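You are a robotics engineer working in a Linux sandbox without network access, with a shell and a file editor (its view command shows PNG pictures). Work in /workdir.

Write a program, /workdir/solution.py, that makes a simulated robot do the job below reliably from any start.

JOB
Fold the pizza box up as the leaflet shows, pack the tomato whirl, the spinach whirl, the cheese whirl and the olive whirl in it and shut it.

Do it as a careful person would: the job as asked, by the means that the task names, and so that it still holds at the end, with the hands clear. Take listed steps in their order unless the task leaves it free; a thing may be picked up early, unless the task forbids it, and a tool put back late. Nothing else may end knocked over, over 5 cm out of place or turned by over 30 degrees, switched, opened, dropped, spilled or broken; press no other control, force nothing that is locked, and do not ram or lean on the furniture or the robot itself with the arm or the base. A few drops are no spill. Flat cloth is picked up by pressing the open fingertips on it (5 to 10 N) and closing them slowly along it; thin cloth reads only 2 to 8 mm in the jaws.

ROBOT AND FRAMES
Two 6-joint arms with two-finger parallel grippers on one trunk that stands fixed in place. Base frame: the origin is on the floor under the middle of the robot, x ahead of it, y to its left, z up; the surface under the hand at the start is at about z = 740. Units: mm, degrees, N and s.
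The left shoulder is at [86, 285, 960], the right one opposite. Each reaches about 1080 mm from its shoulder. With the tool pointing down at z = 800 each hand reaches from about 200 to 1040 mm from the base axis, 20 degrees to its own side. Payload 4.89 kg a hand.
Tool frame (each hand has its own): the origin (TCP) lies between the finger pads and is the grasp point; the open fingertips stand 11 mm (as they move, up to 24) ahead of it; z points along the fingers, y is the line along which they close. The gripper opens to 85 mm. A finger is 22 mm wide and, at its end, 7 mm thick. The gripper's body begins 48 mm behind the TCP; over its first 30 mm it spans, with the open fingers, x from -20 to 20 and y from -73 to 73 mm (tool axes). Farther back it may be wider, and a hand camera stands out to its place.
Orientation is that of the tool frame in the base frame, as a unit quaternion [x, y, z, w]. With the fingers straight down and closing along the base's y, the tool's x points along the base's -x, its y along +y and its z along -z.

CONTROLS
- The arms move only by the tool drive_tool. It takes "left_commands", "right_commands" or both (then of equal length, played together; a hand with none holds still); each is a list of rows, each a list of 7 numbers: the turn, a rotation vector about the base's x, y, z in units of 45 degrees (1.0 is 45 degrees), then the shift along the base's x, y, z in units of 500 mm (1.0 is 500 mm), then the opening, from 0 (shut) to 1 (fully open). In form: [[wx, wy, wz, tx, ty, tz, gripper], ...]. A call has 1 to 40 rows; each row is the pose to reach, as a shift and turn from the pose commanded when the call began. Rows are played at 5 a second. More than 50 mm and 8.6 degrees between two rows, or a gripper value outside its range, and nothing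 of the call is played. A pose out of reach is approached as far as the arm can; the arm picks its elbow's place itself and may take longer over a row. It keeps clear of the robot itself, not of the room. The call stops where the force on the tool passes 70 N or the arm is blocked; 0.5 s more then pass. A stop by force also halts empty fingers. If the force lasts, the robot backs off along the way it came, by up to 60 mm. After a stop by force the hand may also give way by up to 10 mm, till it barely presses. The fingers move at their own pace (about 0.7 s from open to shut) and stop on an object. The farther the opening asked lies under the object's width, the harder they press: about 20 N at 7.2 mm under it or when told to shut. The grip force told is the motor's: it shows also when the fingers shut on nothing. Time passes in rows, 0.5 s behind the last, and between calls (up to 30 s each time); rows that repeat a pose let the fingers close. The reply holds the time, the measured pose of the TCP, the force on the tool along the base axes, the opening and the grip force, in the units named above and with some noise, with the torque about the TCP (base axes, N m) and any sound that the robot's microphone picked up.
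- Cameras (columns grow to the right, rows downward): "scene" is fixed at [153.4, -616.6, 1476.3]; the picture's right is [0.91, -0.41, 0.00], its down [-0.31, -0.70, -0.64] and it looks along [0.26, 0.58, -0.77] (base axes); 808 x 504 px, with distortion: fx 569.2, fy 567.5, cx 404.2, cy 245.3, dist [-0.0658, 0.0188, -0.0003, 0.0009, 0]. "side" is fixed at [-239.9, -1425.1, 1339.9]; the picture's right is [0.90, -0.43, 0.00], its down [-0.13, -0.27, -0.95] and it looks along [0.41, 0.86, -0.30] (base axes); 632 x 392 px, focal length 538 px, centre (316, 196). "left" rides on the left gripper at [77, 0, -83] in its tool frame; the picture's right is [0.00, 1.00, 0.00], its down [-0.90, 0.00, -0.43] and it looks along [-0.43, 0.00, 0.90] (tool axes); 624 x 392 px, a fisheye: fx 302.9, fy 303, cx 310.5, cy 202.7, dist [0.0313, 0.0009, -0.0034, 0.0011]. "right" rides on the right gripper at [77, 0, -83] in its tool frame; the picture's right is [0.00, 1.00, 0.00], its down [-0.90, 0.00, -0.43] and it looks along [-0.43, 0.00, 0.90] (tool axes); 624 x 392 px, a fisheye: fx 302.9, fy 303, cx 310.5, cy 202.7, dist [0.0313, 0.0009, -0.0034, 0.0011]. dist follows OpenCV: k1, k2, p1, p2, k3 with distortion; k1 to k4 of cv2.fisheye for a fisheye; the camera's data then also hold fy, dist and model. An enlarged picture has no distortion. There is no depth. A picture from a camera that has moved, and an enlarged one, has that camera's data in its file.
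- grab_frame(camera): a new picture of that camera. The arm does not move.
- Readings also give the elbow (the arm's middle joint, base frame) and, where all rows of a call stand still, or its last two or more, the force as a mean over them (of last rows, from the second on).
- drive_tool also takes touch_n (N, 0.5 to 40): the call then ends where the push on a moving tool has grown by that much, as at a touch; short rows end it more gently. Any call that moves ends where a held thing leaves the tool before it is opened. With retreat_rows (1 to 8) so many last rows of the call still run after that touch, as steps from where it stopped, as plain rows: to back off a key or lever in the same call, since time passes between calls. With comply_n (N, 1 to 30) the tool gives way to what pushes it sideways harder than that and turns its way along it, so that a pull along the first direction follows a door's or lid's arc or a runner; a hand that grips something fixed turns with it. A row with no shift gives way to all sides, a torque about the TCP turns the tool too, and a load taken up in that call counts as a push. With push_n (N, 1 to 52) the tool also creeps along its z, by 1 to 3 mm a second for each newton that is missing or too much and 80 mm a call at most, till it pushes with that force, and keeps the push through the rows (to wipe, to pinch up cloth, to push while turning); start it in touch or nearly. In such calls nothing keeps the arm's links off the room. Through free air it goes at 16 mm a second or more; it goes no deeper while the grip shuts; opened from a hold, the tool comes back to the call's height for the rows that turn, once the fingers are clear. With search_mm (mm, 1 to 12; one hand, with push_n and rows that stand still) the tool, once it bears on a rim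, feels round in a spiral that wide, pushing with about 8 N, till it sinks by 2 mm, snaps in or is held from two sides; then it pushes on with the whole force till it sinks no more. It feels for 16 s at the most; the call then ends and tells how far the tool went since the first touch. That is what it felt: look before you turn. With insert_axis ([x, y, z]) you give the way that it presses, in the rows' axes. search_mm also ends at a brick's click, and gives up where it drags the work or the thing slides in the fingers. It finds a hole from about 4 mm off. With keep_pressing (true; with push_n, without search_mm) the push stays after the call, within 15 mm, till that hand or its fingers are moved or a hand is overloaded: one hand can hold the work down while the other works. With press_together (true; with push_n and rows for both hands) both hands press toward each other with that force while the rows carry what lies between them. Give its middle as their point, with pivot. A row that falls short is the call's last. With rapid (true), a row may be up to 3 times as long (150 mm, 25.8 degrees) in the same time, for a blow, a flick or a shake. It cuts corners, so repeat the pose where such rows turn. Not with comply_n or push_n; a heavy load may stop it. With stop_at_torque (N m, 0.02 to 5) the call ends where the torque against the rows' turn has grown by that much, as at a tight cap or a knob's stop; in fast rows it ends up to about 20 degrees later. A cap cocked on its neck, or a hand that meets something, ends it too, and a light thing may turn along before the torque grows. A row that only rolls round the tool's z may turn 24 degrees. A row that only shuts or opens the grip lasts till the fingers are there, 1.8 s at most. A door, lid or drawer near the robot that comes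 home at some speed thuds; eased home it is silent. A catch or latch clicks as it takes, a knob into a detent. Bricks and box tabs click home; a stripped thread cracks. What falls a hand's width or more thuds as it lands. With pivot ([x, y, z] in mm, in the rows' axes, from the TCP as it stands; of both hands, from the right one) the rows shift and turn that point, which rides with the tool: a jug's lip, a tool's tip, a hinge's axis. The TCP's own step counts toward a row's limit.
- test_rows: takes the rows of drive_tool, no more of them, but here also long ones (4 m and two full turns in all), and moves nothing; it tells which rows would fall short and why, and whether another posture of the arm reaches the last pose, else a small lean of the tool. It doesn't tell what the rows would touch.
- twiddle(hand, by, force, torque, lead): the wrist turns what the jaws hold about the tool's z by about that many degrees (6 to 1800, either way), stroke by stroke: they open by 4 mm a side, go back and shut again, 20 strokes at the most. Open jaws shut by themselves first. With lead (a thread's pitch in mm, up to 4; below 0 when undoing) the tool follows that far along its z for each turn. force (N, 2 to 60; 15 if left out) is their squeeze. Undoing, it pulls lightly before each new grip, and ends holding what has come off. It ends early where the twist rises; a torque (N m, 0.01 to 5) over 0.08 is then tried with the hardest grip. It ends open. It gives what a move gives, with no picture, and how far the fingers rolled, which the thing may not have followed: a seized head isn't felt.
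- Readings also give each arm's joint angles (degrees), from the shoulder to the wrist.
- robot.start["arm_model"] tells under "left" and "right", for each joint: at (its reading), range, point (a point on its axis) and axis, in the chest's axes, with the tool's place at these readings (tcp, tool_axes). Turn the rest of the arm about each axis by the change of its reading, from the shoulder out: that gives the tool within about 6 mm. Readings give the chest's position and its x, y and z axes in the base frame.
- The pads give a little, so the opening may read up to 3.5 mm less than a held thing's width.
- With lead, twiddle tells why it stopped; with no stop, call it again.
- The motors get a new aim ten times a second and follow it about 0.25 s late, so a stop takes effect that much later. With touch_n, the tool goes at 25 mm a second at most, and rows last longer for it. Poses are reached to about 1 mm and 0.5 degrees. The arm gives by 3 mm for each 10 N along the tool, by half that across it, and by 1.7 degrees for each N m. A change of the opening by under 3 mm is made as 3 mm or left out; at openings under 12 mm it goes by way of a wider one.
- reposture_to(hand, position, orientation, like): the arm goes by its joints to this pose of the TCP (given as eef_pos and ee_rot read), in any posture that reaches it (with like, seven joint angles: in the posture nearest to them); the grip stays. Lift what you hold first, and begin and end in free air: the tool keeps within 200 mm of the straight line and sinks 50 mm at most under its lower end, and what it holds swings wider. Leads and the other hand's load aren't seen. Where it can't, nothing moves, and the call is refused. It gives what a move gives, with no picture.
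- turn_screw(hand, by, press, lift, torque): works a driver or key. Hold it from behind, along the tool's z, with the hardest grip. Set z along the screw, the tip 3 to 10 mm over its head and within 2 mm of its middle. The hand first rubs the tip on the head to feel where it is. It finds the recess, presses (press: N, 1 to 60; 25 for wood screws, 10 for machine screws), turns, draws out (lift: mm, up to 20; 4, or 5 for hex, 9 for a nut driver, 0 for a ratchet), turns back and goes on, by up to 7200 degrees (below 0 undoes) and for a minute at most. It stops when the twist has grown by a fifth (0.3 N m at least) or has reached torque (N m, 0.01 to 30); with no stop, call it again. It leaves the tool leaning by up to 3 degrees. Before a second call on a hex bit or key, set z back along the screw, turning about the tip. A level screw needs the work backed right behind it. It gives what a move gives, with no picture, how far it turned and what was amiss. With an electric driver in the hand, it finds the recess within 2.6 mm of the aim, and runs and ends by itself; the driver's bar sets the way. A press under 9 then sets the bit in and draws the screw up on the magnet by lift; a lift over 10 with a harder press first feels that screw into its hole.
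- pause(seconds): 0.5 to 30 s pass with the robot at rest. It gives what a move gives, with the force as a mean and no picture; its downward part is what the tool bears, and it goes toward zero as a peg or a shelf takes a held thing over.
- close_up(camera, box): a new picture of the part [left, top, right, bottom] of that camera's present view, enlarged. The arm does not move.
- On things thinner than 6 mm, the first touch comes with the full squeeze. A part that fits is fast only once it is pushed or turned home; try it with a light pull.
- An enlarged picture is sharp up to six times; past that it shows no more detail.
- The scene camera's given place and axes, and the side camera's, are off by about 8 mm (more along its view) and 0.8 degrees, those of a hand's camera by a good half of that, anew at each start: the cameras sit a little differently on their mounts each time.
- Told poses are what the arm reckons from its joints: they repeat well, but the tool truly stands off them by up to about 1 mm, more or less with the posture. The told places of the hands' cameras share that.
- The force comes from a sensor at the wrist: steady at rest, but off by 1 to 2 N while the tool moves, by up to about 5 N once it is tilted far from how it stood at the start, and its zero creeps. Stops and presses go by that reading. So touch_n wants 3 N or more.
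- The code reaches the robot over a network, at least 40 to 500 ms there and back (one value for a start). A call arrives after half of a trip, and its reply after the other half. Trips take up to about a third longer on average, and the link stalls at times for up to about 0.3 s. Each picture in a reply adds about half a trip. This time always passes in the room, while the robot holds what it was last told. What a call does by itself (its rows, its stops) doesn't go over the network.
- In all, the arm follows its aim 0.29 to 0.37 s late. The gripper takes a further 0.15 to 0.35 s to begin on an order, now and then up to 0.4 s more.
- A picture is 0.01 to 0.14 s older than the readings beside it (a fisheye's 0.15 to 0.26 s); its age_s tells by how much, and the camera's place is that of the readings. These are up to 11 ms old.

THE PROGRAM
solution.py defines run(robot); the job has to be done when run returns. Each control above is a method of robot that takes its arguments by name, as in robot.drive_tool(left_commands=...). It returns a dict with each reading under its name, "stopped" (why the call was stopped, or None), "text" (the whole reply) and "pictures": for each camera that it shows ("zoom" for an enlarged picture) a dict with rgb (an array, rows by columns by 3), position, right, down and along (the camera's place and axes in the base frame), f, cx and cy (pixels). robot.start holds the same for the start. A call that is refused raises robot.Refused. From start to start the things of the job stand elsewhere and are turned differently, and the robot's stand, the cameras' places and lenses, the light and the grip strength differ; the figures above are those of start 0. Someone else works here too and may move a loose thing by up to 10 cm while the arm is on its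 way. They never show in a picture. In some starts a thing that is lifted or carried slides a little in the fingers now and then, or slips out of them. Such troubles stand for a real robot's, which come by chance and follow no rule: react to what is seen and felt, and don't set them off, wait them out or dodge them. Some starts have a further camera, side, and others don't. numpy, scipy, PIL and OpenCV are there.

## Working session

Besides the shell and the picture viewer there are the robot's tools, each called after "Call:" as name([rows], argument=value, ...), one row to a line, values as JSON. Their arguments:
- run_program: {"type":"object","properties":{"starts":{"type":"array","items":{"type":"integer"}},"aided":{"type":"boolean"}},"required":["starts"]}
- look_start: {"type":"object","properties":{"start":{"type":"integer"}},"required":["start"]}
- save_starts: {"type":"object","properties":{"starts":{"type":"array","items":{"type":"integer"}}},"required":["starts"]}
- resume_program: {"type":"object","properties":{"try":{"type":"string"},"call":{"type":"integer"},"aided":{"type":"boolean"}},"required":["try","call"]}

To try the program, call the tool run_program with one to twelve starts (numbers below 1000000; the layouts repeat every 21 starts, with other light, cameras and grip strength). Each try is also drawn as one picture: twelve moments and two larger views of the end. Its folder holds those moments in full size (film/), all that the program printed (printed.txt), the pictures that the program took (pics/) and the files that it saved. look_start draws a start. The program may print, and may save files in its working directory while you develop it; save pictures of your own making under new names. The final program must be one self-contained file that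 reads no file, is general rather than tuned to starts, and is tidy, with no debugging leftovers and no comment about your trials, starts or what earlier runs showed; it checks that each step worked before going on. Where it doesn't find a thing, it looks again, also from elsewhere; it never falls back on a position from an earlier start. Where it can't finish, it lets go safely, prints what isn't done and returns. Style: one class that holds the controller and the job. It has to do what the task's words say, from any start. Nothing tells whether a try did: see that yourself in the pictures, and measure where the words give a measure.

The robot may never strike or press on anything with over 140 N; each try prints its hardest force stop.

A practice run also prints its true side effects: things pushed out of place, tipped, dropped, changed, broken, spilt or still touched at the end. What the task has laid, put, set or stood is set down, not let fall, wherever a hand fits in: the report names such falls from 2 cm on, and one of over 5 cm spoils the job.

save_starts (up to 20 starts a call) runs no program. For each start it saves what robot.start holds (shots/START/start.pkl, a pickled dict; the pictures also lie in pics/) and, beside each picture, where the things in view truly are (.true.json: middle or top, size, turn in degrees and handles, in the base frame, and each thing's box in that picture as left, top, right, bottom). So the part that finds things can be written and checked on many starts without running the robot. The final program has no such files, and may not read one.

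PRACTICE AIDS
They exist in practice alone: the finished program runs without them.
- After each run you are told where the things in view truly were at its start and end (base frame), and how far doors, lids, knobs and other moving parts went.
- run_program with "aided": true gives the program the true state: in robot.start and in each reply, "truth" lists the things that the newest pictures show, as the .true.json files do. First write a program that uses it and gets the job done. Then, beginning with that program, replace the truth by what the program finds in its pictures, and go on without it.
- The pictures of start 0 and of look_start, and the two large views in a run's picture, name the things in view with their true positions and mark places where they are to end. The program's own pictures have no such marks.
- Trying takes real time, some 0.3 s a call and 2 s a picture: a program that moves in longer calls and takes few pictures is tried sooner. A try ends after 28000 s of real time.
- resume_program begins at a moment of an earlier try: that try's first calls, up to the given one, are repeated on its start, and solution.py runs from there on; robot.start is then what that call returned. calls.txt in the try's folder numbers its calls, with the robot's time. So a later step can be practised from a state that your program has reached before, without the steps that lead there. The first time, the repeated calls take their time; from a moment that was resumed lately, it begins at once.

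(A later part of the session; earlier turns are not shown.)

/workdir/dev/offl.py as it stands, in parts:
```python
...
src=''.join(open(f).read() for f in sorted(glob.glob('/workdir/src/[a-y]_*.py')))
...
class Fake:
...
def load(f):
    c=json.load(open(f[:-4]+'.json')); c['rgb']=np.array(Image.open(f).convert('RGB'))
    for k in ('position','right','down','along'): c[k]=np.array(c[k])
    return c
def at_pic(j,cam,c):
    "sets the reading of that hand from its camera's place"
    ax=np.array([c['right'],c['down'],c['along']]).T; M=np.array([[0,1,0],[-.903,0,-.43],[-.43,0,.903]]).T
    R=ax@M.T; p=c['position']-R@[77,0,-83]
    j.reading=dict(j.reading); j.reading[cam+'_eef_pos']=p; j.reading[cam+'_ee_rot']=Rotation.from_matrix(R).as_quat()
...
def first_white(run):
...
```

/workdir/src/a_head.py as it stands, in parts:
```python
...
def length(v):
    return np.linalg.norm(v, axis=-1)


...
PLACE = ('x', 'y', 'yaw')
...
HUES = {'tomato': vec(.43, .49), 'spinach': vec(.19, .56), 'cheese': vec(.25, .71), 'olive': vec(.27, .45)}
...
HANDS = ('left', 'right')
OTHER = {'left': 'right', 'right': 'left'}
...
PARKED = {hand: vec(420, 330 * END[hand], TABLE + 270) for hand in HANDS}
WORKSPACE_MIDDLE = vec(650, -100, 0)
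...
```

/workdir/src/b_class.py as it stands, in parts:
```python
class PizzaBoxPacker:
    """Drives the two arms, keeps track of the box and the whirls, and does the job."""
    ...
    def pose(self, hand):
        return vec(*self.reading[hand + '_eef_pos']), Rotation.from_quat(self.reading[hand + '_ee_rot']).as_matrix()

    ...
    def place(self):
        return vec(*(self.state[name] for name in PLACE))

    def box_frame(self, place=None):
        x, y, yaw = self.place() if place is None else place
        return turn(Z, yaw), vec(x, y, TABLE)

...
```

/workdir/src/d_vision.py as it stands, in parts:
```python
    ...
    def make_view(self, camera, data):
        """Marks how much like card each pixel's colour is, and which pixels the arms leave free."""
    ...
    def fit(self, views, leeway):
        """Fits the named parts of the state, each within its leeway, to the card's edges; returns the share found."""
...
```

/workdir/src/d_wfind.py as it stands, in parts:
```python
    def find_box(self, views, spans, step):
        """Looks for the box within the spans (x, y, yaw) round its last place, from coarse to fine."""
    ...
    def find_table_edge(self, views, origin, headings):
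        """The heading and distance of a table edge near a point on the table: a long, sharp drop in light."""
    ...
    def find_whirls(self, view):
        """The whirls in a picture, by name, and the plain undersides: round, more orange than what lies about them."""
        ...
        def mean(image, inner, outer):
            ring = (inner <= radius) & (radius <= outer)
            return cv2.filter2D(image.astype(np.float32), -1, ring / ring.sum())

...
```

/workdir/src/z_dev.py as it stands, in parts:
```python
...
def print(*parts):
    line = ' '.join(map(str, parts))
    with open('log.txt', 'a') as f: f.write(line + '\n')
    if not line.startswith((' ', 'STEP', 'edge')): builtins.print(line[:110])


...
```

View /workdir/m.png

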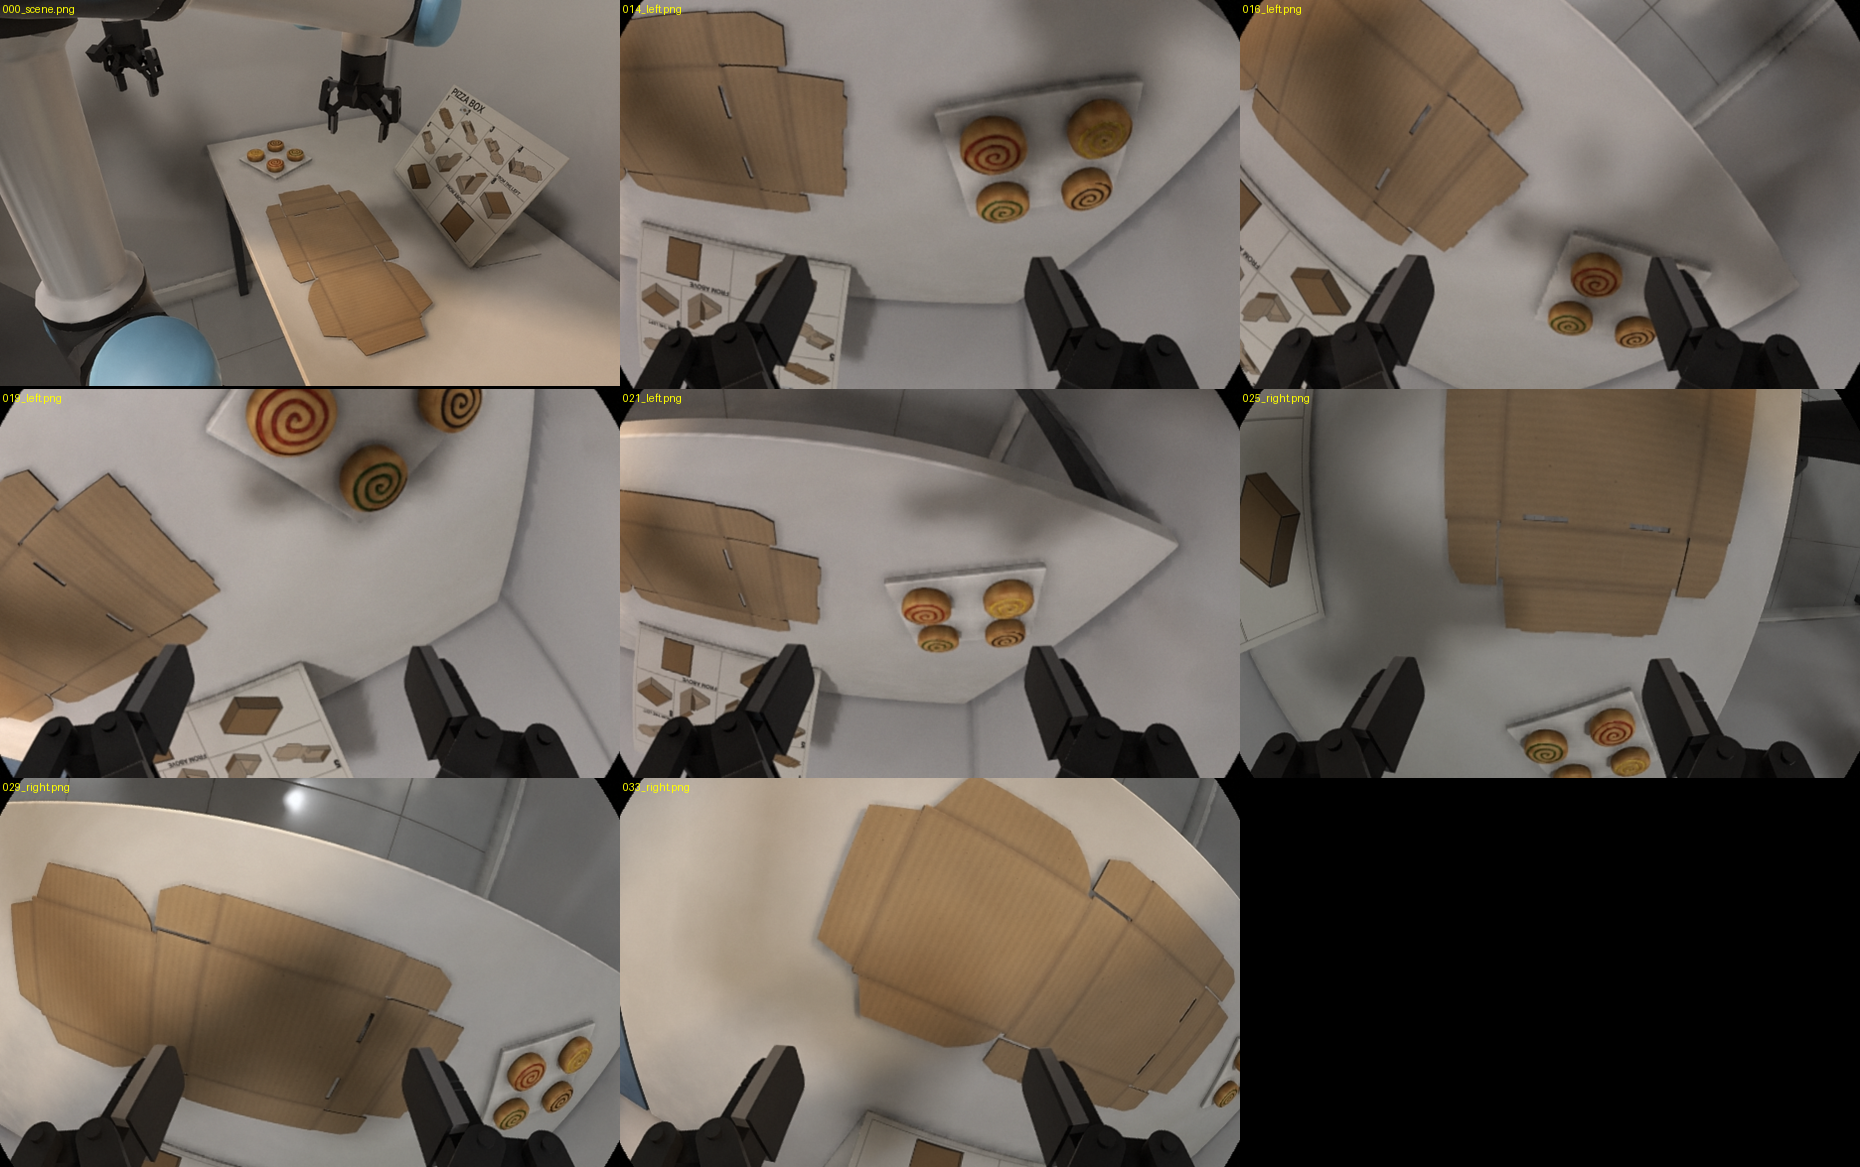

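```bash
cd /workdir; cat src/a_head.py src/b_class.py src/c_plan.py
```

```text
"""Folds the pizza box as its leaflet shows, packs the four whirls and shuts the lid.

Lengths are in mm, angles in degrees, forces in N. The box frame has its origin on the table under the
middle of the box's floor: Y runs to the front wall, X to the side far from the robot, Z up.

The blank is found by fitting a model of its panels to the card's outline in the hand cameras. For each fold one
hand holds the card down while the other bends a panel past its angle, as card springs back; the model is then
fitted again, and a fold that has not taken is repeated.
"""
from collections import namedtuple
from contextlib import contextmanager, suppress
from functools import partial
from itertools import cycle, product

import cv2
import numpy as np
from numpy.lib.stride_tricks import sliding_window_view
from scipy.ndimage import map_coordinates
from scipy.optimize import linear_sum_assignment
from scipy.spatial.transform import Rotation


def vec(*values):
    return np.array(values, float)


def sin(angle):
    return np.sin(np.radians(angle))


def cos(angle):
    return np.cos(np.radians(angle))


def length(v):
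    return np.linalg.norm(v, axis=-1)


def unit(v):
    return v / (length(v)[..., None] + 1e-9)


def dot(a, b):
    return np.sum(a * b, axis=-1)


def turn(axis, angle=1):
    return cv2.Rodrigues(np.radians(angle) * axis)[0]


def turn_between(start, end):
    return np.degrees(Rotation.from_matrix(end @ start.T).as_rotvec())


def mirrored(half):
    return half + [(-x, y) for x, y in reversed(half)]


def padded(items, count):
    return items + items[-1:] * (count - len(items))


def shortfall(room, wanted):
    return np.maximum(0, wanted - room) ** 2 / wanted


X, Y, Z = np.eye(3)
TABLE = 740.0

# The card: its thickness, the torque at which a crease yields, and the logarithm of its red over its blue.
CARD, CREASE_TORQUE, CARD_TINT = 3.0, 255., 0.42

# The blank, lying flat: how far its creases and edges are from the middle of the floor, and each panel's parent,
# its direction from its crease, that crease's distance and its outline.
SIDE, FRONT, BACK, EAR, WING, LID, FLAP = 81.5, 86.5, 86.5, 83.2, 77.2, 134.4, 297.7
SIDE_EDGE, WING_EDGE, FLAP_EDGE = 129.8, 116.7, 337
Panel = namedtuple('Panel', 'parent outward crease outline')
PANELS = {
    'floor': Panel(None, Y, -BACK, mirrored([(SIDE, FRONT), (SIDE, -BACK)])),
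    'front wall': Panel('floor', Y, FRONT, mirrored([(81, FRONT), (81, 134.5)])),
    'wall top': Panel('front wall', Y, 134.5, mirrored([(79, 134.5), (79, 141.4)])),
    'inner wall': Panel('wall top', Y, 141.4, mirrored([(78.5, 141.4), (76, 186), (60, 186), (58, 189), (30, 189),
                                                        (28, 186)])),
    'back wall': Panel('floor', -Y, BACK, mirrored([(81, -BACK), (81, -LID)])),
    'lid': Panel('back wall', -Y, LID, mirrored([(WING, -LID), (WING, -FLAP)])),
    'flap': Panel('lid', -Y, FLAP, mirrored([(71.5, -FLAP), (60, -FLAP_EDGE)])),
}
FLANKS = {'far': 1, 'near': -1}
PANELS.update({
    f'{flank} {name}': Panel(parent, outward, crease, [(sign * x, y) for x, y in outline])
    for flank, sign in FLANKS.items() for name, parent, outward, crease, outline in (
        ('side', 'floor', sign * X, SIDE, [(SIDE, EAR), (SIDE_EDGE, EAR), (SIDE_EDGE, -EAR), (SIDE, -EAR)]),
        ('front ear', f'{flank} side', Y, EAR, [(85, EAR), (85, 141.6), (118, 141.6), (127.6, 121), (127.6, EAR)]),
        ('back ear', f'{flank} side', -Y, EAR, [(85, -EAR), (85, -138.3), (118, -138.3), (127.6, -118),
                                                (127.6, -EAR)]),
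        ('wing', 'lid', sign * X, WING, [(WING, -141), (92.5, -148), (109.5, -170), (WING_EDGE, -185),
                                         (WING_EDGE, -275), (WING, -290.5)]))})
FLAT = dict.fromkeys(PANELS, 0.)
PLACE = ('x', 'y', 'yaw')

# The whirls, in packing order, with the hue of each (the logarithms of red over green and of green over blue) and
# that of their plain undersides; their places in the box and a free one before it, the heights of their middles,
# and the opening that holds one without a dent.
HUES = {'tomato': vec(.43, .49), 'spinach': vec(.19, .56), 'cheese': vec(.25, .71), 'olive': vec(.27, .45)}
UNDERSIDE_HUE = vec(.29, .54)
SPOTS = np.array([(33, -35, 0), (-33, -35, 0), (33, 31, 0), (-33, 31, 0)], float)
TURNING_SPOT = 160 * Y
ON_BOARD, IN_BOX = 21.5, 14.5
SOFT_GRIP = 48

# The arms and their grippers; gripper points are in tool axes, from the TCP, and balls are (x, y, z, radius).
HANDS = ('left', 'right')
OTHER = {'left': 'right', 'right': 'left'}
END = {'left': 1, 'right': -1}
ARM_BASE = {hand: vec(60, 420 * END[hand], 960) for hand in HANDS}
UPPER_ARM, FOREARM, WRIST_OFFSET, WRIST_LINK, TOOL_LENGTH = 425, 392, 134, 100, 242
JOINT_GIVE = vec(.22, .41, .1, 2.2, 2., 8.) * 1e-6
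TIP = 23.9 * Z
HEEL, TOE = TIP + 11 * X, TIP - 11 * X
FINGER_CORNERS = np.array([TIP + (a * x, b * y, -back)
                           for x, y, back in ((11, 5.5, 0), (11, 5.5, 24), (7, 12, 7), (7, 12, 24))
                           for a in (1, -1) for b in (1, -1)])
FINGER_BALLS = np.array([(0, 3, 12, 12), (0, 4, -4, 13), (0, 9, -20, 15), (0, 18, -36, 16)], float)
HAND_BALLS = np.array([(0, 42, -62, 21), (0, -42, -62, 21), (0, 0, -62, 28), (80, 0, -95, 28), (45, 0, -112, 20)]
                      + [(0, 0, z, 42) for z in (-105, -145, -185, -225, -262)], float)
PARKED = {hand: vec(420, 330 * END[hand], TABLE + 270) for hand in HANDS}
WORKSPACE_MIDDLE = vec(650, -100, 0)

# The force that a hand feels while it holds the blank down, and how far under the card a fingertip aims at an edge.
HOLDING_FORCE = 44 * Z
TIP_SINK = 0.25

Posture = namedtuple('Posture', 'slack housing pivots hinges')
View = namedtuple('View', 'camera data rgb tint card seen')

# A way point: the tool's point `at` goes to `point`, where the tool is to feel `force`, by `step` mm a row.
Way = namedtuple('Way', 'point axes at grip force step', defaults=(TIP, 0., 0 * Z, 40.))
# A move: way points for each hand that moves, a pause after them, whether they end by feeling for a surface,
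# by how much the force at their end may differ from the expected one, and the push on the way that stops them.
Move = namedtuple('Move', 'left right pause feels leeway touch', defaults=((), (), 0, False, 30, None))
# A plan: the hand that holds the blank down and where, and the moves.
Plan = namedtuple('Plan', 'holder hold moves')
# A step: what makes its plan, the choices for that (the better first), the angles that it leaves, the limits within
# which they must lie, the sound that it must make, and the angles that it leaves if it is broken off.
Step = namedtuple('Step', 'name planner choices leaves limits sound halfway', defaults=({}, {}, '', None))


class Trouble(Exception):
    """A step did not go as planned."""


class Slip(Trouble):
    """The fingers have lost touch with what they held."""


def tool(azimuth, lean_x=0, lean_y=0):
    """Tool axes: pointing down, the camera toward the azimuth, the wrist leaning toward X and toward Y."""
    return turn(Y, lean_x) @ turn(X, -lean_y) @ turn(Z, azimuth - 180) @ np.diag([-1., 1, -1])


def leading(axes, direction):
    """The corner or edge of the shut fingers' tip that lies farthest in a direction."""
    ahead = FINGER_CORNERS[:4] @ axes.T @ direction
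    return FINGER_CORNERS[:4][ahead > ahead.max() - .3].mean(0)


def panel_frame(name, angles):
    """The turn and shift that take a panel from the flat blank to its place in the box frame."""
    if name is None:
        return np.eye(3), 0 * Z
    panel = PANELS[name]
    axes, shift = panel_frame(panel.parent, angles)
    crease = panel.outward * panel.crease + CARD / 2 * Z
    fold = turn(np.cross(panel.outward, Z), angles.get(name, 0))
    return axes @ fold, shift + axes @ (crease - fold @ crease)


def on_panel(name, point, angles):
    """Where a point of the flat blank goes with its panel, and how the panel is turned."""
    axes, shift = panel_frame(name, angles)
    return axes @ point + shift, axes


def moving(move):
    """The way points of each hand that has any in a move."""
    return {hand: getattr(move, hand) for hand in HANDS if getattr(move, hand)}


def raised(way, height, step=40.):
    return way._replace(point=way.point + height * Z, force=0 * Z, step=step)


class PizzaBoxPacker:
    """Drives the two arms, keeps track of the box and the whirls, and does the job."""

    def __init__(self, robot):
        self.robot = robot
        self.reading, self.heard = robot.start, ''
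        self.first_pose = {hand: self.pose(hand) for hand in HANDS}
        self.aimed = dict(self.first_pose)
        self.stands = {hand: Way(*self.pose(hand), 0 * Z, min(85., self.reading[hand + '_opening'])) for hand in HANDS}
        self.adrift = set()
        self.holder = self.hold = None
        self.state = dict.fromkeys(['x', 'y', 'yaw', 'blur', *PANELS, *product((*HANDS, 'scene'), range(6))], 0.)
        self.white = {}
        self.rim, self.rim_panel = self.sample_rims()
        self.whirls = {}
        self.handled = self.face_down = None
        self.views = []
        self.table_edge = None
        self.wall = self.wall_limit(0)

    # ---------------------------------------------------------------- the arms

    def call(self, control, **arguments):
        try:
            reply = getattr(self.robot, control)(**arguments)
        except self.robot.Refused as refusal:
            raise Trouble(f'refused: {refusal}') from refusal
        self.heard += ''.join(line for line in reply['text'].splitlines() if line.startswith('heard'))
        if 'left_eef_pos' in reply:
            self.reading = reply
        return reply

    def pose(self, hand):
        return vec(*self.reading[hand + '_eef_pos']), Rotation.from_quat(self.reading[hand + '_ee_rot']).as_matrix()

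    def force(self, hand):
        return vec(*self.reading[hand + '_wrist_force'])

    def holds_whirl(self, hand):
        return self.reading[hand + '_grip_force'] > .4 and 35 < self.reading[hand + '_opening'] < 57

    @staticmethod
    def posture(hand, tcp, axes):
        """The elbow-up posture for tool poses: how far it is from the arm's limits, and where its joints lie."""
        base, side, along = ARM_BASE[hand], END[hand], axes[..., 2]
        wrist = tcp - TOOL_LENGTH * along
        dx, dy = wrist[..., 0] - base[0], wrist[..., 1] - base[1]
        heading = np.arctan2(dy, dx) + side * np.arcsin(np.minimum(1, WRIST_OFFSET / np.hypot(dx, dy)))
        ahead = np.stack([np.cos(heading), np.sin(heading), 0 * heading], -1)
        across = np.cross(Z, ahead)
        link = unit(np.cross(along, across))
        knuckle = wrist - WRIST_LINK * link
        out, up = dot(knuckle - base, ahead), knuckle[..., 2] - base[2]
        span = np.hypot(out, up)
        roll = np.degrees(np.arccos(np.clip(-dot(axes[..., 0], link), -1, 1)))
        slack = np.minimum(np.minimum(UPPER_ARM + FOREARM - 10 - span, out - 148), 3 * (165 - roll))
        bend = np.clip((UPPER_ARM ** 2 + span ** 2 - FOREARM ** 2) / (2 * UPPER_ARM * span), -1, 1)
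        lift = (np.arctan2(up, out) + np.arccos(bend))[..., None]
        elbow = base + UPPER_ARM * (np.cos(lift) * ahead + np.sin(lift) * Z)
        return Posture(slack, knuckle + 147 * side * across, (base, base, elbow, knuckle, knuckle, wrist),
                       (Z, across, across, across, link, along))

    def balls(self, hand, tcp, axes, opening):
        """Balls that cover the arm and, last, its gripper: their centres for each pose, and their radii."""
        _, housing, (base, _, elbow, knuckle, _, wrist), (_, across, _, _, link, _) = self.posture(hand, tcp, axes)
        inward = -END[hand] * across
        limbs = ((base + 138 * inward, elbow + 138 * inward, 72, 6),
                 (elbow + 7 * inward, knuckle - 127 * inward, 42, 9),
                 (housing, knuckle, 42, 4),
                 (knuckle - 10 * link, wrist, 42, 3))
        arm = [(a + (b - a) * t, radius) for a, b, radius, count in limbs for t in np.linspace(0, 1, count)]
        finger = FINGER_BALLS + vec(0, opening * .56, -opening ** 2 / 560, 0)
        gripper = [(tcp + axes @ ball[:3], ball[3]) for ball in (*HAND_BALLS, *finger, *finger * vec(1, -1, 1, 1))]
        centres, radii = zip(*arm, *gripper)
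        return np.stack(centres, -2), np.array(radii)

    def aim(self, hand, way):
        """The pose to command so that the arm, giving under the way point's force, stands at the way point."""
        tcp, along, force = way.point - way.axes @ way.at, way.axes[:, 2], way.force
        moment = np.cross(way.axes @ way.at, force)
        _, _, pivots, hinges = self.posture(hand, tcp, way.axes)
        levers = np.array([(*np.cross(hinge, tcp - pivot), *hinge) for pivot, hinge in zip(pivots, hinges)])
        give = (JOINT_GIVE * (levers @ (*force, *moment))) @ levers
        give += (*(.185 * force + .115 * along * (along @ force)), *(1.84e-5 * moment))
        return tcp - give[:3], turn(-np.degrees(give[3:])) @ way.axes

    def rows(self, move):
        """Cuts a move into rows: for each hand that moves, the position, axes and opening to command."""
        ways = moving(move)
        last, rows = self.aimed, {hand: [] for hand in ways}
        for index in range(max(map(len, ways.values()))):
            way = {hand: ways[hand][min(index, len(ways[hand]) - 1)] for hand in ways}
            goal = {hand: self.aim(hand, way[hand]) for hand in ways}
            shift = {hand: goal[hand][0] - last[hand][0] for hand in ways}
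            swivel = {hand: turn_between(last[hand][1], goal[hand][1]) for hand in ways}
            count = max(np.ceil(max(length(shift[hand]) / way[hand].step, length(swivel[hand]) / 8, 1))
                        for hand in ways)
            for hand in ways:
                tcp, axes = last[hand]
                rows[hand] += [(tcp + t * shift[hand], turn(t * swivel[hand]) @ axes, way[hand].grip)
                               for t in np.arange(1, count + 1) / count]
            last = goal
        return rows

    def drive(self, rows, touch):
        """Plays the rows of one call, and takes note of where the hands then stand."""
        def command(hand, tcp, axes, grip):
            start, start_axes = self.aimed[hand]
            return np.hstack([turn_between(start_axes, axes) / 45, (tcp - start) / 500, grip / 85]).tolist()

        commands = {hand + '_commands': [command(hand, *row) for row in rows[hand]] for hand in rows}
        reply = self.call('drive_tool', **commands, **({'touch_n': touch} if touch else {}))
        short = [hand for hand in rows if reply['stopped'] or f'{hand} hand out of reach' in reply['text']]
        for hand in rows:
            tcp, axes, grip = rows[hand][-1]
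            self.aimed[hand] = self.pose(hand) if hand in short else (tcp, axes)
            self.stands[hand] = Way(*self.pose(hand), 0 * Z, grip)
        if short:
            self.holder = self.hold = None
            self.adrift.update(rows)
            why = reply['stopped'] or f'the {short[0]} arm fell short'
            raise Slip(why) if 'left the tool' in why else Trouble(why)

    def go(self, move):
        """Plays a move given in the base frame. A hand that holds the blank bears against the other's push."""
        if self.holder and getattr(move, self.holder):
            self.holder = self.hold = None
        if self.holder:
            bearing = [self.stands[self.holder]._replace(force=HOLDING_FORCE - .9 * way.force * (X + Y))
                       for way in getattr(move, OTHER[self.holder])]
            move = move._replace(**{self.holder: bearing})
        rows = self.rows(move)
        for first in range(0, len(next(iter(rows.values()))), 40):
            self.drive({hand: rows[hand][first:first + 40] for hand in rows}, move.touch)
        self.stands.update({hand: getattr(move, hand)[-1] for hand in rows})
        for hand in rows:
            if length(self.force(hand) - self.stands[hand].force) > (30 if hand == self.holder else move.leeway):
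                if hand == self.holder:
                    self.holder = self.hold = None
                raise Trouble(f'the {hand} hand does not feel what it should')
        if move.pause:
            self.call('pause', seconds=move.pause)

    def place(self):
        return vec(*(self.state[name] for name in PLACE))

    def box_frame(self, place=None):
        x, y, yaw = self.place() if place is None else place
        return turn(Z, yaw), vec(x, y, TABLE)

    def in_base(self, way, place=None):
        axes, origin = self.box_frame(place)
        return way._replace(point=origin + axes @ way.point, axes=axes @ way.axes, force=axes @ way.force)

    def play(self, *moves):
        """Plays moves given in the box frame. Once a hand has felt a surface, its moves go by where that truly is."""
        found = dict.fromkeys(HANDS, 0 * Z)
        for move in moves:
            ways = {hand: [way._replace(point=way.point + found[hand]) for way in map(self.in_base, track)]
                    for hand, track in moving(move).items()}
            self.go(move._replace(**ways))
            for hand in ways if move.feels else ():
                (tcp, axes), way = self.pose(hand), ways[hand][-1]
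                found[hand] = found[hand] + unit(way.force) * dot(unit(way.force), tcp + axes @ way.at - way.point)

    # ---------------------------------------------------------------- reach and room

    @staticmethod
    def tracks(plan):
        """The TCP positions and axes of each hand in a plan, side by side, and its widest opening."""
        ways, done = {plan.holder: [plan.hold]} if plan.holder else {}, 1
        for move in plan.moves:
            count = max(len(move.left), len(move.right))
            for hand in HANDS:
                added = list(getattr(move, hand))
                if added or hand in ways:
                    earlier = ways.get(hand) or added[:1]
                    ways[hand] = padded(padded(earlier, done) + added, done + count)
            done += count
        return {hand: (np.array([way.point - way.axes @ way.at for way in track]),
                       np.array([way.axes for way in track]),
                       max(way.grip for way in track)) for hand, track in ways.items()}

    @staticmethod
    def placed(tracks, places):
        """Tracks in the base frame, with the box at each of the places (x, y, yaw)."""
        frames = Rotation.from_euler('z', places[:, 2:], degrees=True).as_matrix()[:, None]
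        origins = np.column_stack([places[:, :2], np.full(len(places), TABLE)])[:, None]
        return {hand: (origins + (frames @ tcp[..., None])[..., 0], frames @ axes, opening)
                for hand, (tcp, axes, opening) in tracks.items()}

    @staticmethod
    def gap(centres, radii, other_centres, other_radii):
        """The least gap between two sets of balls, for each pose."""
        squares = (dot(centres, centres)[..., :, None] + dot(other_centres, other_centres)[..., None, :]
                   - 2 * centres @ np.swapaxes(other_centres, -1, -2))
        return (np.sqrt(np.abs(squares)) - radii[:, None] - other_radii).min((-1, -2))

    def wall_limit(self, heading, table_end=0):
        """The direction to the table's left end, where a wall may stand, and how far the left arm may go that way."""
        along = turn(Z, heading) @ Y
        housing = self.posture('left', *self.first_pose['left']).housing
        return along, max(table_end + 10, housing @ along + 42, ARM_BASE['left'] @ along + 60)

    def stretch(self, tracks):
        """For each pose, a cost for coming near an arm's limits or the wall."""
        along, limit = self.wall
        postures = [self.posture(hand, tcp, axes) for hand, (tcp, axes, _) in tracks.items()]
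        return sum(shortfall(arm.slack, 30) + 3 * shortfall(limit - 42 - arm.housing @ along, 15) for arm in postures)

    def crowding(self, tracks, points=None):
        """For each pose, a cost for the arms coming near each other or the points."""
        balls = [self.balls(hand, *track) for hand, track in tracks.items()]
        cost = 3 * shortfall(self.gap(*balls[0], *balls[1]), 20) if len(balls) == 2 else 0
        return cost if points is None else cost + sum(3 * shortfall(self.gap(*arm, points, 0), 20) for arm in balls)

    def ratings(self, step, angles, places, stride=1, thorough=True):
        """Every way of choosing for a step, with its cost at each place of the box: reach, room and preference."""
        for picks in product(*map(enumerate, step.choices.values())):
            ranks, values = zip(*picks)
            choices = dict(zip(step.choices, values))
            tracks = self.placed({hand: (tcp[::stride], axes[::stride], grip) for hand, (tcp, axes, grip)
                                  in self.tracks(step.planner(angles, **choices)).items()}, places)
            crowding = self.crowding(tracks).max(1) if thorough and len(tracks) == 2 else 0
            yield choices, 2 * sum(ranks) + self.stretch(tracks).max(1) + crowding

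    def choose(self, step, places=None, failed=()):
        """The choices with which a step has most reach and room, and least in common with those that have failed."""
        def cost(rating):
            choices, costs = rating
            return costs.max() + 5 * sum(len(choices.items() & other.items()) for other in failed)

        places = np.array([self.place()]) if places is None else places
        return min(self.ratings(step, self.state, places), key=cost)[0]

    def travel(self, **goals):
        """Takes hands to their goals in the base frame, together or in turn, at the height that leaves most room."""
        def arch(hand, height):
            ends = self.stands[hand], goals[hand]
            return [*(raised(way, max(0, TABLE + height - way.point[2])) for way in ends), goals[hand]]

        def cost(route):
            poses, total = {hand: [(*self.aimed[hand], self.stands[hand].grip)] for hand in HANDS}, 0
            for move in route:
                rows = self.rows(move)
                count = max(map(len, rows.values()))
                poses = {hand: rows.get(hand) or poses[hand][-1:] * count for hand in HANDS}
                tracks = {hand: [np.array(part) for part in zip(*poses[hand])] for hand in HANDS}
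                tracks = {hand: (tcp, axes, grips.max()) for hand, (tcp, axes, grips) in tracks.items()}
                total += count + self.crowding(tracks).sum()
                for hand in rows:
                    total += (self.stretch({hand: tracks[hand]}) + self.crowding({hand: tracks[hand]}, box)).sum()
            return total

        box = self.rim_points(self.state)[1, ::2]
        orders = [[goals]] + ([[[hand], [OTHER[hand]]] for hand in HANDS] if len(goals) == 2 else [])
        routes = [[Move(**{hand: arch(hand, height) for hand in group}) for group in order]
                  for height in (90, 150, 220, 290) for order in orders]
        for move in min(routes, key=cost):
            self.go(move)
        self.aimed.update({hand: self.pose(hand) for hand in goals if hand in self.adrift})
        self.adrift -= set(goals)

    @staticmethod
    def parked(hand):
        return Way(PARKED[hand], tool(180))

    def travel_alone(self, hand, goal):
        """Takes one hand to its goal and the other one out of its way."""
        self.travel(**{hand: goal, OTHER[hand]: self.parked(OTHER[hand])})

    def lookout(self, hand, target, height, swivel=0):
        """A pose from which a hand's camera sees a place on the table, within reach and clear of the wall."""
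        home = unit((ARM_BASE[hand] - target) * (X + Y))

        def rated(shift, lean):
            axes = turn(np.cross(Z, home), lean) @ tool(np.degrees(np.arctan2(home[1], home[0])) + swivel)
            tip = target - shift * self.wall[0] - height / cos(lean) * axes[:, 2] + 20 * axes[:, 0]
            return self.stretch({hand: (tip - axes @ TIP, axes, 0)}) + (shift + lean) / 10, Way(tip, axes)

        ratings = [rated(shift, lean) for shift in range(0, 301, 25) for lean in (0, 10, 20, 30)]
        return min(ratings, key=lambda rating: rating[0])[1]

    def box_lookout(self, hand, hold=None, above=90, swivel=0):
        """The lookout over a hand's own end of the box, clear of the other hand's hold."""
        axes, origin = self.box_frame()
        rim = (self.rim_points(self.state)[1] - origin) @ axes
        along = max(70 if hand == 'left' else 170, END[hand] * hold.point[1] + 140 if hold else 0)
        top = max(50, rim[END[hand] * rim[:, 1] > along - 150, 2].max())
        way = self.lookout(hand, origin + END[hand] * along * axes[:, 1], top + above, swivel)
        return way._replace(grip=SOFT_GRIP) if self.holds_whirl(hand) else way
```

```bash
cd /workdir; cat src/d_vision.py | head -90; cat dev/t37.py; cat dev/mknote.py
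```

```text
    # ---------------------------------------------------------------- the box in the pictures

    @staticmethod
    def sample_rims(spacing=5.):
        """Points round every panel of the flat blank, and the panel that each belongs to."""
        points, owners = [], []
        for index, panel in enumerate(PANELS.values()):
            corners = np.array([(x, y, 0.) for x, y in panel.outline])
            for a, b in zip(corners, np.roll(corners, -1, 0)):
                count = int(np.ceil(np.linalg.norm(b - a) / spacing))
                points += list(np.linspace(a, b, count, endpoint=False))
                owners += [index] * count
        return np.array(points), np.array(owners)

    def rim_points(self, state):
        """The rim points on the card's two faces, in the base frame. If the lid is held flat, the rest tips up."""
        angles = {**state, 'floor': state['back wall'] if self.hold and self.hold.point[1] < -LID else 0}
        frames = [panel_frame(name, angles) for name in PANELS]
        axes, shifts = (np.array(part)[self.rim_panel] for part in zip(*frames))
        outer = np.einsum('nij,nj->ni', axes, self.rim) + shifts
        box_axes, origin = self.box_frame([state[name] for name in PLACE])
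        return origin + np.stack([outer, outer + CARD * axes[..., 2]]) @ box_axes.T

    @staticmethod
    def camera_pose(camera, data, state):
        """A camera's place and axes, corrected for how it sits on its mount."""
        mount = np.array([state[camera, i] for i in range(6)])
        axes = np.array([data['right'], data['down'], data['along']], float).T
        return data['position'] + axes @ mount[:3], axes @ turn(mount[3:])

    def project(self, view, points, state=None):
        data = view.data
        position, axes = self.camera_pose(view.camera, data, state or self.state)
        x, y, z = np.moveaxis((points - position) @ axes, -1, 0)
        k = data.get('dist', np.zeros(5))
        if data.get('model') == 'fisheye':
            radius = np.hypot(x, y) + 1e-9
            angle = np.minimum(np.arctan2(radius, z), 1.7)
            scale = angle * np.polyval([*k[3::-1], 1], angle ** 2) / radius
            a, b = x * scale, y * scale
        else:
            a, b = np.clip([x, y] / np.maximum(z, 1), -1.5, 1.5)
            square = a * a + b * b
            scale = np.polyval([k[4], k[1], k[0], 1], square)
            a, b = (a * scale + 2 * k[2] * a * b + k[3] * (square + 2 * a * a),
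                    b * scale + 2 * k[3] * a * b + k[2] * (square + 2 * b * b))
        return np.stack([data['f'] * a + data['cx'], data.get('fy', data['f']) * b + data['cy']], -1)

    @staticmethod
    def sample(image, pixels, outside=0.):
        return map_coordinates(image, [pixels[..., 1], pixels[..., 0]], order=1, cval=outside)

    @staticmethod
    def colour_cast(colours):
        """The colour in which a camera shows the grey table, which fills most of its first picture."""
        tint = np.log(colours[:, 0] / colours[:, 2])
        grey = colours[np.abs(tint - np.percentile(tint, 40)) < .04]
        return np.median(grey / grey[:, 1:2], 0)

    def make_view(self, camera, data):
        """Marks how much like card each pixel's colour is, and which pixels the arms leave free."""
        rgb = cv2.GaussianBlur(data['rgb'].astype(np.float32), (0, 0), .6) + 4
        dark = rgb.max(2) < .3 * np.percentile(rgb.max(2), 90)
        rgb /= self.white.setdefault(camera, self.colour_cast(rgb[~dark]))
        tint = np.log(rgb[..., 0] / rgb[..., 2])
        card = np.clip(tint / CARD_TINT, 0, 1)
        seen = (~dark | (cv2.blur(card, (5, 5)) > .6)).astype(np.uint8)
        view = View(camera, data, rgb, tint, card, seen)
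        position, axes = self.camera_pose(camera, data, self.state)
        ring = np.linspace(0, 360, 16, endpoint=False)[:, None]
        for hand in HANDS:
            tcp, tool_axes = self.pose(hand)
            whirl = [(tcp + 12 * tool_axes[:, 2], 33)] if self.holds_whirl(hand) else []
            for centre, radius in (*zip(*self.balls(hand, tcp, tool_axes, self.reading[hand + '_opening'])), *whirl):
                ray = centre - position
                if ray @ axes[:, 2] > radius:
                    right = unit(np.cross(axes[:, 1], ray))
                    circle = centre + (radius + 2) * (cos(ring) * right + sin(ring) * np.cross(unit(ray), right))
                    cv2.fillPoly(seen, [self.project(view, circle).astype(np.int32)], 0)
        return view._replace(seen=seen.astype(np.float32))

    def look(self, cameras=HANDS):
        self.views = [self.make_view(camera, self.call('grab_frame', camera=camera)['pictures'][camera])
                      for camera in cameras]
        return self.views

    def cover(self, view, pixels):
        """The pixels that the box covers, given where its rim points lie in the picture."""
        mask = np.zeros(view.card.shape, np.uint8)
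exec(open('/workdir/dev/offl.py').read().replace("exec(compile(src,", "src=src.replace('            if np.median(richness[distance < 16]) > .77', '            self.dbg.append((centre, contrast.max(), np.median(richness[distance < 16]), hue, np.median(pattern[distance < 16]), slant[distance < 16].mean(), in_sight[distance < 2.5].all()))\\n            if np.median(richness[distance < 16]) > .77')\nexec(compile(src,"))
import re
from multiprocessing import Pool
def one(run):
    out=[]
    log=open(f'/workdir/runs/{run}/log.txt').read()
    calls={int(c) for c in re.findall(r'whirls#(\d+)',log)}
    for call,j,views,T in noted(run):
        if call not in calls: continue
        for v in views():
            if j.reading[v.camera+'_opening']<70: continue
            j.dbg=[]; found,under=j.find_whirls(v)
            true={n:np.array(T[n+' whirl']['centre'],float) for n in HUES if n+' whirl' in T}
            for u in under: out.append((run,call,'UNDER',999,0,0,True,False))
            for n,p in found.items():
                d=[d for d in j.dbg if d[0] is p or np.allclose(d[0],p)][0]
                out.append((run,call,n,length((true[n]-p)[:2]) if n in true else 999,d[1],d[5],bool(d[6]),bool(j.inside(p))))
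    return out
if __name__=='__main__':
    runs=[os.path.basename(r) for p in sys.argv[1:] for r in sorted(glob.glob(f'/workdir/runs/{p}*'))]
    with Pool(2) as P: R=sum(P.map(one,runs),[])
    print(len(R))
    for clear in (True,False):
        for ins in (False,True):
            e=np.array([r[3] for r in R if r[6]==clear and r[7]==ins]); print('clear',clear,'inside',ins,len(e),np.percentile(e,(50,90,99)) if len(e) else '', (e>7).sum())
    for r in R:
        if r[3]>7 and r[6]: print(*[round(float(x),2) if isinstance(x,(float,np.floating)) else x for x in r])
    for r in R:
        if r[6]: continue
        L=open(f'/workdir/runs/{r[0]}/log.txt').read().split('\n'); i=[k for k,l in enumerate(L) if l.startswith(f' whirls#{r[1]}')][0]
        print('T' if L[i-2].startswith('STEP '+r[2]) else '-', r[0][9:],r[1],r[2],'%.0f c%.2f s%.2f'%r[3:6], end=' | ')
"mknote.py RUN pic_left pic_right 'state dict' -> /tmp/note.py with NOTE2 (mounts from the survey, place from the given pictures)"
exec(open('/workdir/dev/offl.py').read())
import base64
run=sys.argv[1]; P=f'/workdir/runs/{run}/pics/'
pics=sorted([f for f in glob.glob(P+'*.png') if not os.path.basename(f).startswith('000')],key=lambda f:int(os.path.basename(f).split('_')[0]))
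st=pickle.load(open('/workdir/shots/0/start.pkl','rb'))
j=PizzaBoxPacker(Fake(st)); j.white=first_white(run)
def pair(fs,opening=0):
    for f in fs:
        h=f.split('_')[-1][:-4]; at_pic(j,h,load(f)); j.reading[h+'_opening']=opening
    return [j.make_view(f.split('_')[-1][:-4],load(f)) for f in fs]
first=pair([P+'000_left.png',P+'000_right.png'],85); j.first_pose={h:j.pose(h) for h in HANDS}
first.append(j.make_view('scene',load(P+'000_scene.png')))
j.state.update(zip(PLACE,WORKSPACE_MIDDLE)); j.find_box(first,(300,420,60),60)
views=sum((pair(pics[i:i+2]) for i in (0,2,4)),[])
j.find_box(views,(20,20,6),20)
print(j.fit(views,{'x':15,'y':15,'yaw':5,**{(h,i):5 if i<3 else .7 for h in HANDS for i in range(6)}}),j.place(),[vec(*(j.state[h,i] for i in range(6))) for h in HANDS])
j.table_edge=j.find_table_edge(views,j.box_frame()[1],np.arange(-70,71,1.)); j.wall=j.wall_limit(j.table_edge[0],float(sys.argv[3]))
for s in j.folding_steps(): j.state.update(s.leaves)
j.state.update(eval(sys.argv[2]))
note=None
for k,arg in enumerate(sys.argv[4:]):
    a,b,*ch=arg.split(',')
    V=pair([P+a+'_left.png',P+b+'_right.png']); 
    if k==0: j.find_box(V,(20,20,6),10)
    s=j.measure(V,ch); print(arg,'%.2f'%s,j.place(),{n:round(float(j.state[n])) for n in ('back wall','lid','flap','front wall','wall top','far wing','near wing')})
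    note=note or dict(state=dict(j.state),white=j.white,edge=j.table_edge,wall=j.wall)
open('/tmp/note.py','w').write(f'''
NOTE2 = {base64.b64encode(pickle.dumps(note))!r}
def run(robot):
    import pickle, base64
    n = pickle.loads(base64.b64decode(NOTE2)); job = Dev(robot)
    job.state.update(n['state']); job.white, job.table_edge, job.wall = n['white'], n['edge'], n['wall']
    job.seen_truth = {{}}; job.steps = {{s.name: s for s in job.folding_steps() + job.closing_steps()}}
    try: go_on(job)
    except Trouble as trouble: print('GAVE UP', trouble)
''')
```

```bash
cd /workdir; cat > dev/t40.py <<'EOF'
exec(open('/workdir/dev/offl.py').read().replace("exec(compile(src,", "src=src.replace('            if whole and np.median(richness', '            self.dbg.append((centre, contrast.max(), np.median(richness[face]), hue, np.median(pattern[face]), slant[face].mean(), whole))\\n            if whole and np.median(richness')\nexec(compile(src,"))
run=sys.argv[1]; P=f'/workdir/runs/{run}/pics/'
pics=sorted([f for f in glob.glob(P+'*.png') if not os.path.basename(f).startswith('000')],key=lambda f:int(os.path.basename(f).split('_')[0]))
st=pickle.load(open('/workdir/shots/0/start.pkl','rb'))
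j=PizzaBoxPacker(Fake(st)); j.white=first_white(run)
def pair(fs,opening=0):
    for f in fs:
        h=f.split('_')[-1][:-4]; at_pic(j,h,load(f)); j.reading[h+'_opening']=opening
    return [j.make_view(f.split('_')[-1][:-4],load(f)) for f in fs]
first=pair([P+'000_left.png',P+'000_right.png'],85); j.first_pose={h:j.pose(h) for h in HANDS}
first.append(j.make_view('scene',load(P+'000_scene.png')))
j.state.update(zip(PLACE,WORKSPACE_MIDDLE)); j.find_box(first,(300,420,60),60)
views=sum((pair(pics[i:i+2]) for i in (0,2,4)),[])
j.find_box(views,(20,20,6),20)
print(j.fit(views,{'x':15,'y':15,'yaw':5,**{(h,i):5 if i<3 else .7 for h in HANDS for i in range(6)}}),j.place(), j.white)
j.table_edge=j.find_table_edge(views,j.box_frame()[1],np.arange(-70,71,1.)); print(j.table_edge)
np.set_printoptions(precision=2)
for f in pics[6:int(sys.argv[2])]:
    h=f.split('_')[-1][:-4]; o=OTHER[h]; j.reading=dict(j.reading); j.reading[o+'_eef_pos']=PARKED[o]; j.reading[o+'_ee_rot']=[0,1,0,0]
    v,=pair([f],85); j.dbg=[]; print(f.split('/')[-1], j.find_whirls(v))
    for d in j.dbg: print('   ',d[0][:2],'c %.2f rich %.2f'%d[1:3],d[3],'pat %.2f slant %.2f'%d[4:6],d[6], {n:round(float(length(d[3]-k)),2) for n,k in HUES.items()})
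EOF
python dev/t40.py 084_start1061 13
```

```text
0.9555189456342669 [ 623.3 -403.4  -48.9] {'left': array([1., 1., 1.], dtype=float32), 'right': array([1., 1., 1.], dtype=float32), 'scene': array([1.1, 1. , 0.9], dtype=float32)}
(np.float64(-45.0), np.float64(529.4699389338995))
014_left.png ({'cheese': array([853.46, -75.93, 740.  ]), 'tomato': array([ 823.46, -159.93,  740.  ])}, [])
    [853.46 -75.93] c 1.03 rich 1.08 [0.27 0.73] pat 0.13 slant 1.07 True {'tomato': 0.29, 'spinach': 0.19, 'cheese': 0.03, 'olive': 0.28}
    [ 823.46 -159.93] c 1.03 rich 1.23 [0.42 0.5 ] pat 0.39 slant 0.95 True {'tomato': 0.01, 'spinach': 0.24, 'cheese': 0.27, 'olive': 0.16}
    [ 902.96 -188.43] c 0.85 rich 0.99 [0.18 0.55] pat 0.26 slant 1.40 False {'tomato': 0.26, 'spinach': 0.01, 'cheese': 0.17, 'olive': 0.14}
016_left.png ({'tomato': array([ 823.3 , -161.16,  740.  ]), 'spinach': array([ 905.8 , -191.16,  740.  ])}, [])
    [ 521.8  -471.66] c 1.14 rich 0.61 [0.25 0.35] pat 0.01 slant 1.31 False {'tomato': 0.23, 'spinach': 0.22, 'cheese': 0.36, 'olive': 0.11}
    [ 823.3  -161.16] c 0.99 rich 1.18 [0.43 0.51] pat 0.31 slant 1.01 True {'tomato': 0.02, 'spinach': 0.24, 'cheese': 0.26, 'olive': 0.17}
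    [ 905.8  -191.16] c 0.65 rich 0.96 [0.19 0.55] pat 0.23 slant 1.36 True {'tomato': 0.24, 'spinach': 0.01, 'cheese': 0.17, 'olive': 0.13}
    [ 541.3  -420.66] c 0.52 rich 0.59 [0.23 0.32] pat 0.02 slant 1.08 False {'tomato': 0.26, 'spinach': 0.24, 'cheese': 0.39, 'olive': 0.13}
019_left.png ({'spinach': array([ 903.5 , -189.81,  740.  ])}, [])
    [ 903.5  -189.81] c 0.91 rich 1.22 [0.2  0.56] pat 0.46 slant 0.80 True {'tomato': 0.24, 'spinach': 0.01, 'cheese': 0.16, 'olive': 0.13}
    [ 830.   -173.31] c 0.82 rich 1.24 [0.36 0.39] pat 0.40 slant 0.44 False {'tomato': 0.13, 'spinach': 0.24, 'cheese': 0.34, 'olive': 0.11}
021_left.png ({}, [])
025_right.png ({'tomato': array([ 823.04, -162.28,  740.  ]), 'spinach': array([ 902.54, -190.78,  740.  ])}, [])
    [ 823.04 -162.28] c 1.04 rich 1.11 [0.42 0.47] pat 0.28 slant 1.22 True {'tomato': 0.02, 'spinach': 0.25, 'cheese': 0.3, 'olive': 0.15}
    [ 902.54 -190.78] c 0.92 rich 0.93 [0.17 0.52] pat 0.27 slant 1.32 True {'tomato': 0.26, 'spinach': 0.05, 'cheese': 0.21, 'olive': 0.12}
    [ 883.04 -609.28] c 0.60 rich 0.57 [0.21 0.34] pat 0.02 slant 1.16 False {'tomato': 0.26, 'spinach': 0.22, 'cheese': 0.37, 'olive': 0.12}
029_right.png ({}, [])
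    [ 364.55 -555.41] c 0.54 rich 0.59 [0.2  0.26] pat 0.03 slant 1.21 False {'tomato': 0.32, 'spinach': 0.3, 'cheese': 0.45, 'olive': 0.2}
    [ 385.55 -483.41] c 0.21 rich 0.59 [0.24 0.33] pat 0.02 slant 0.91 True {'tomato': 0.25, 'spinach': 0.24, 'cheese': 0.38, 'olive': 0.13}
033_right.png ({}, [])
    [ 477.37 -628.87] c 0.29 rich 0.62 [0.25 0.35] pat 0.02 slant 0.51 True {'tomato': 0.23, 'spinach': 0.22, 'cheese': 0.36, 'olive': 0.11}
```

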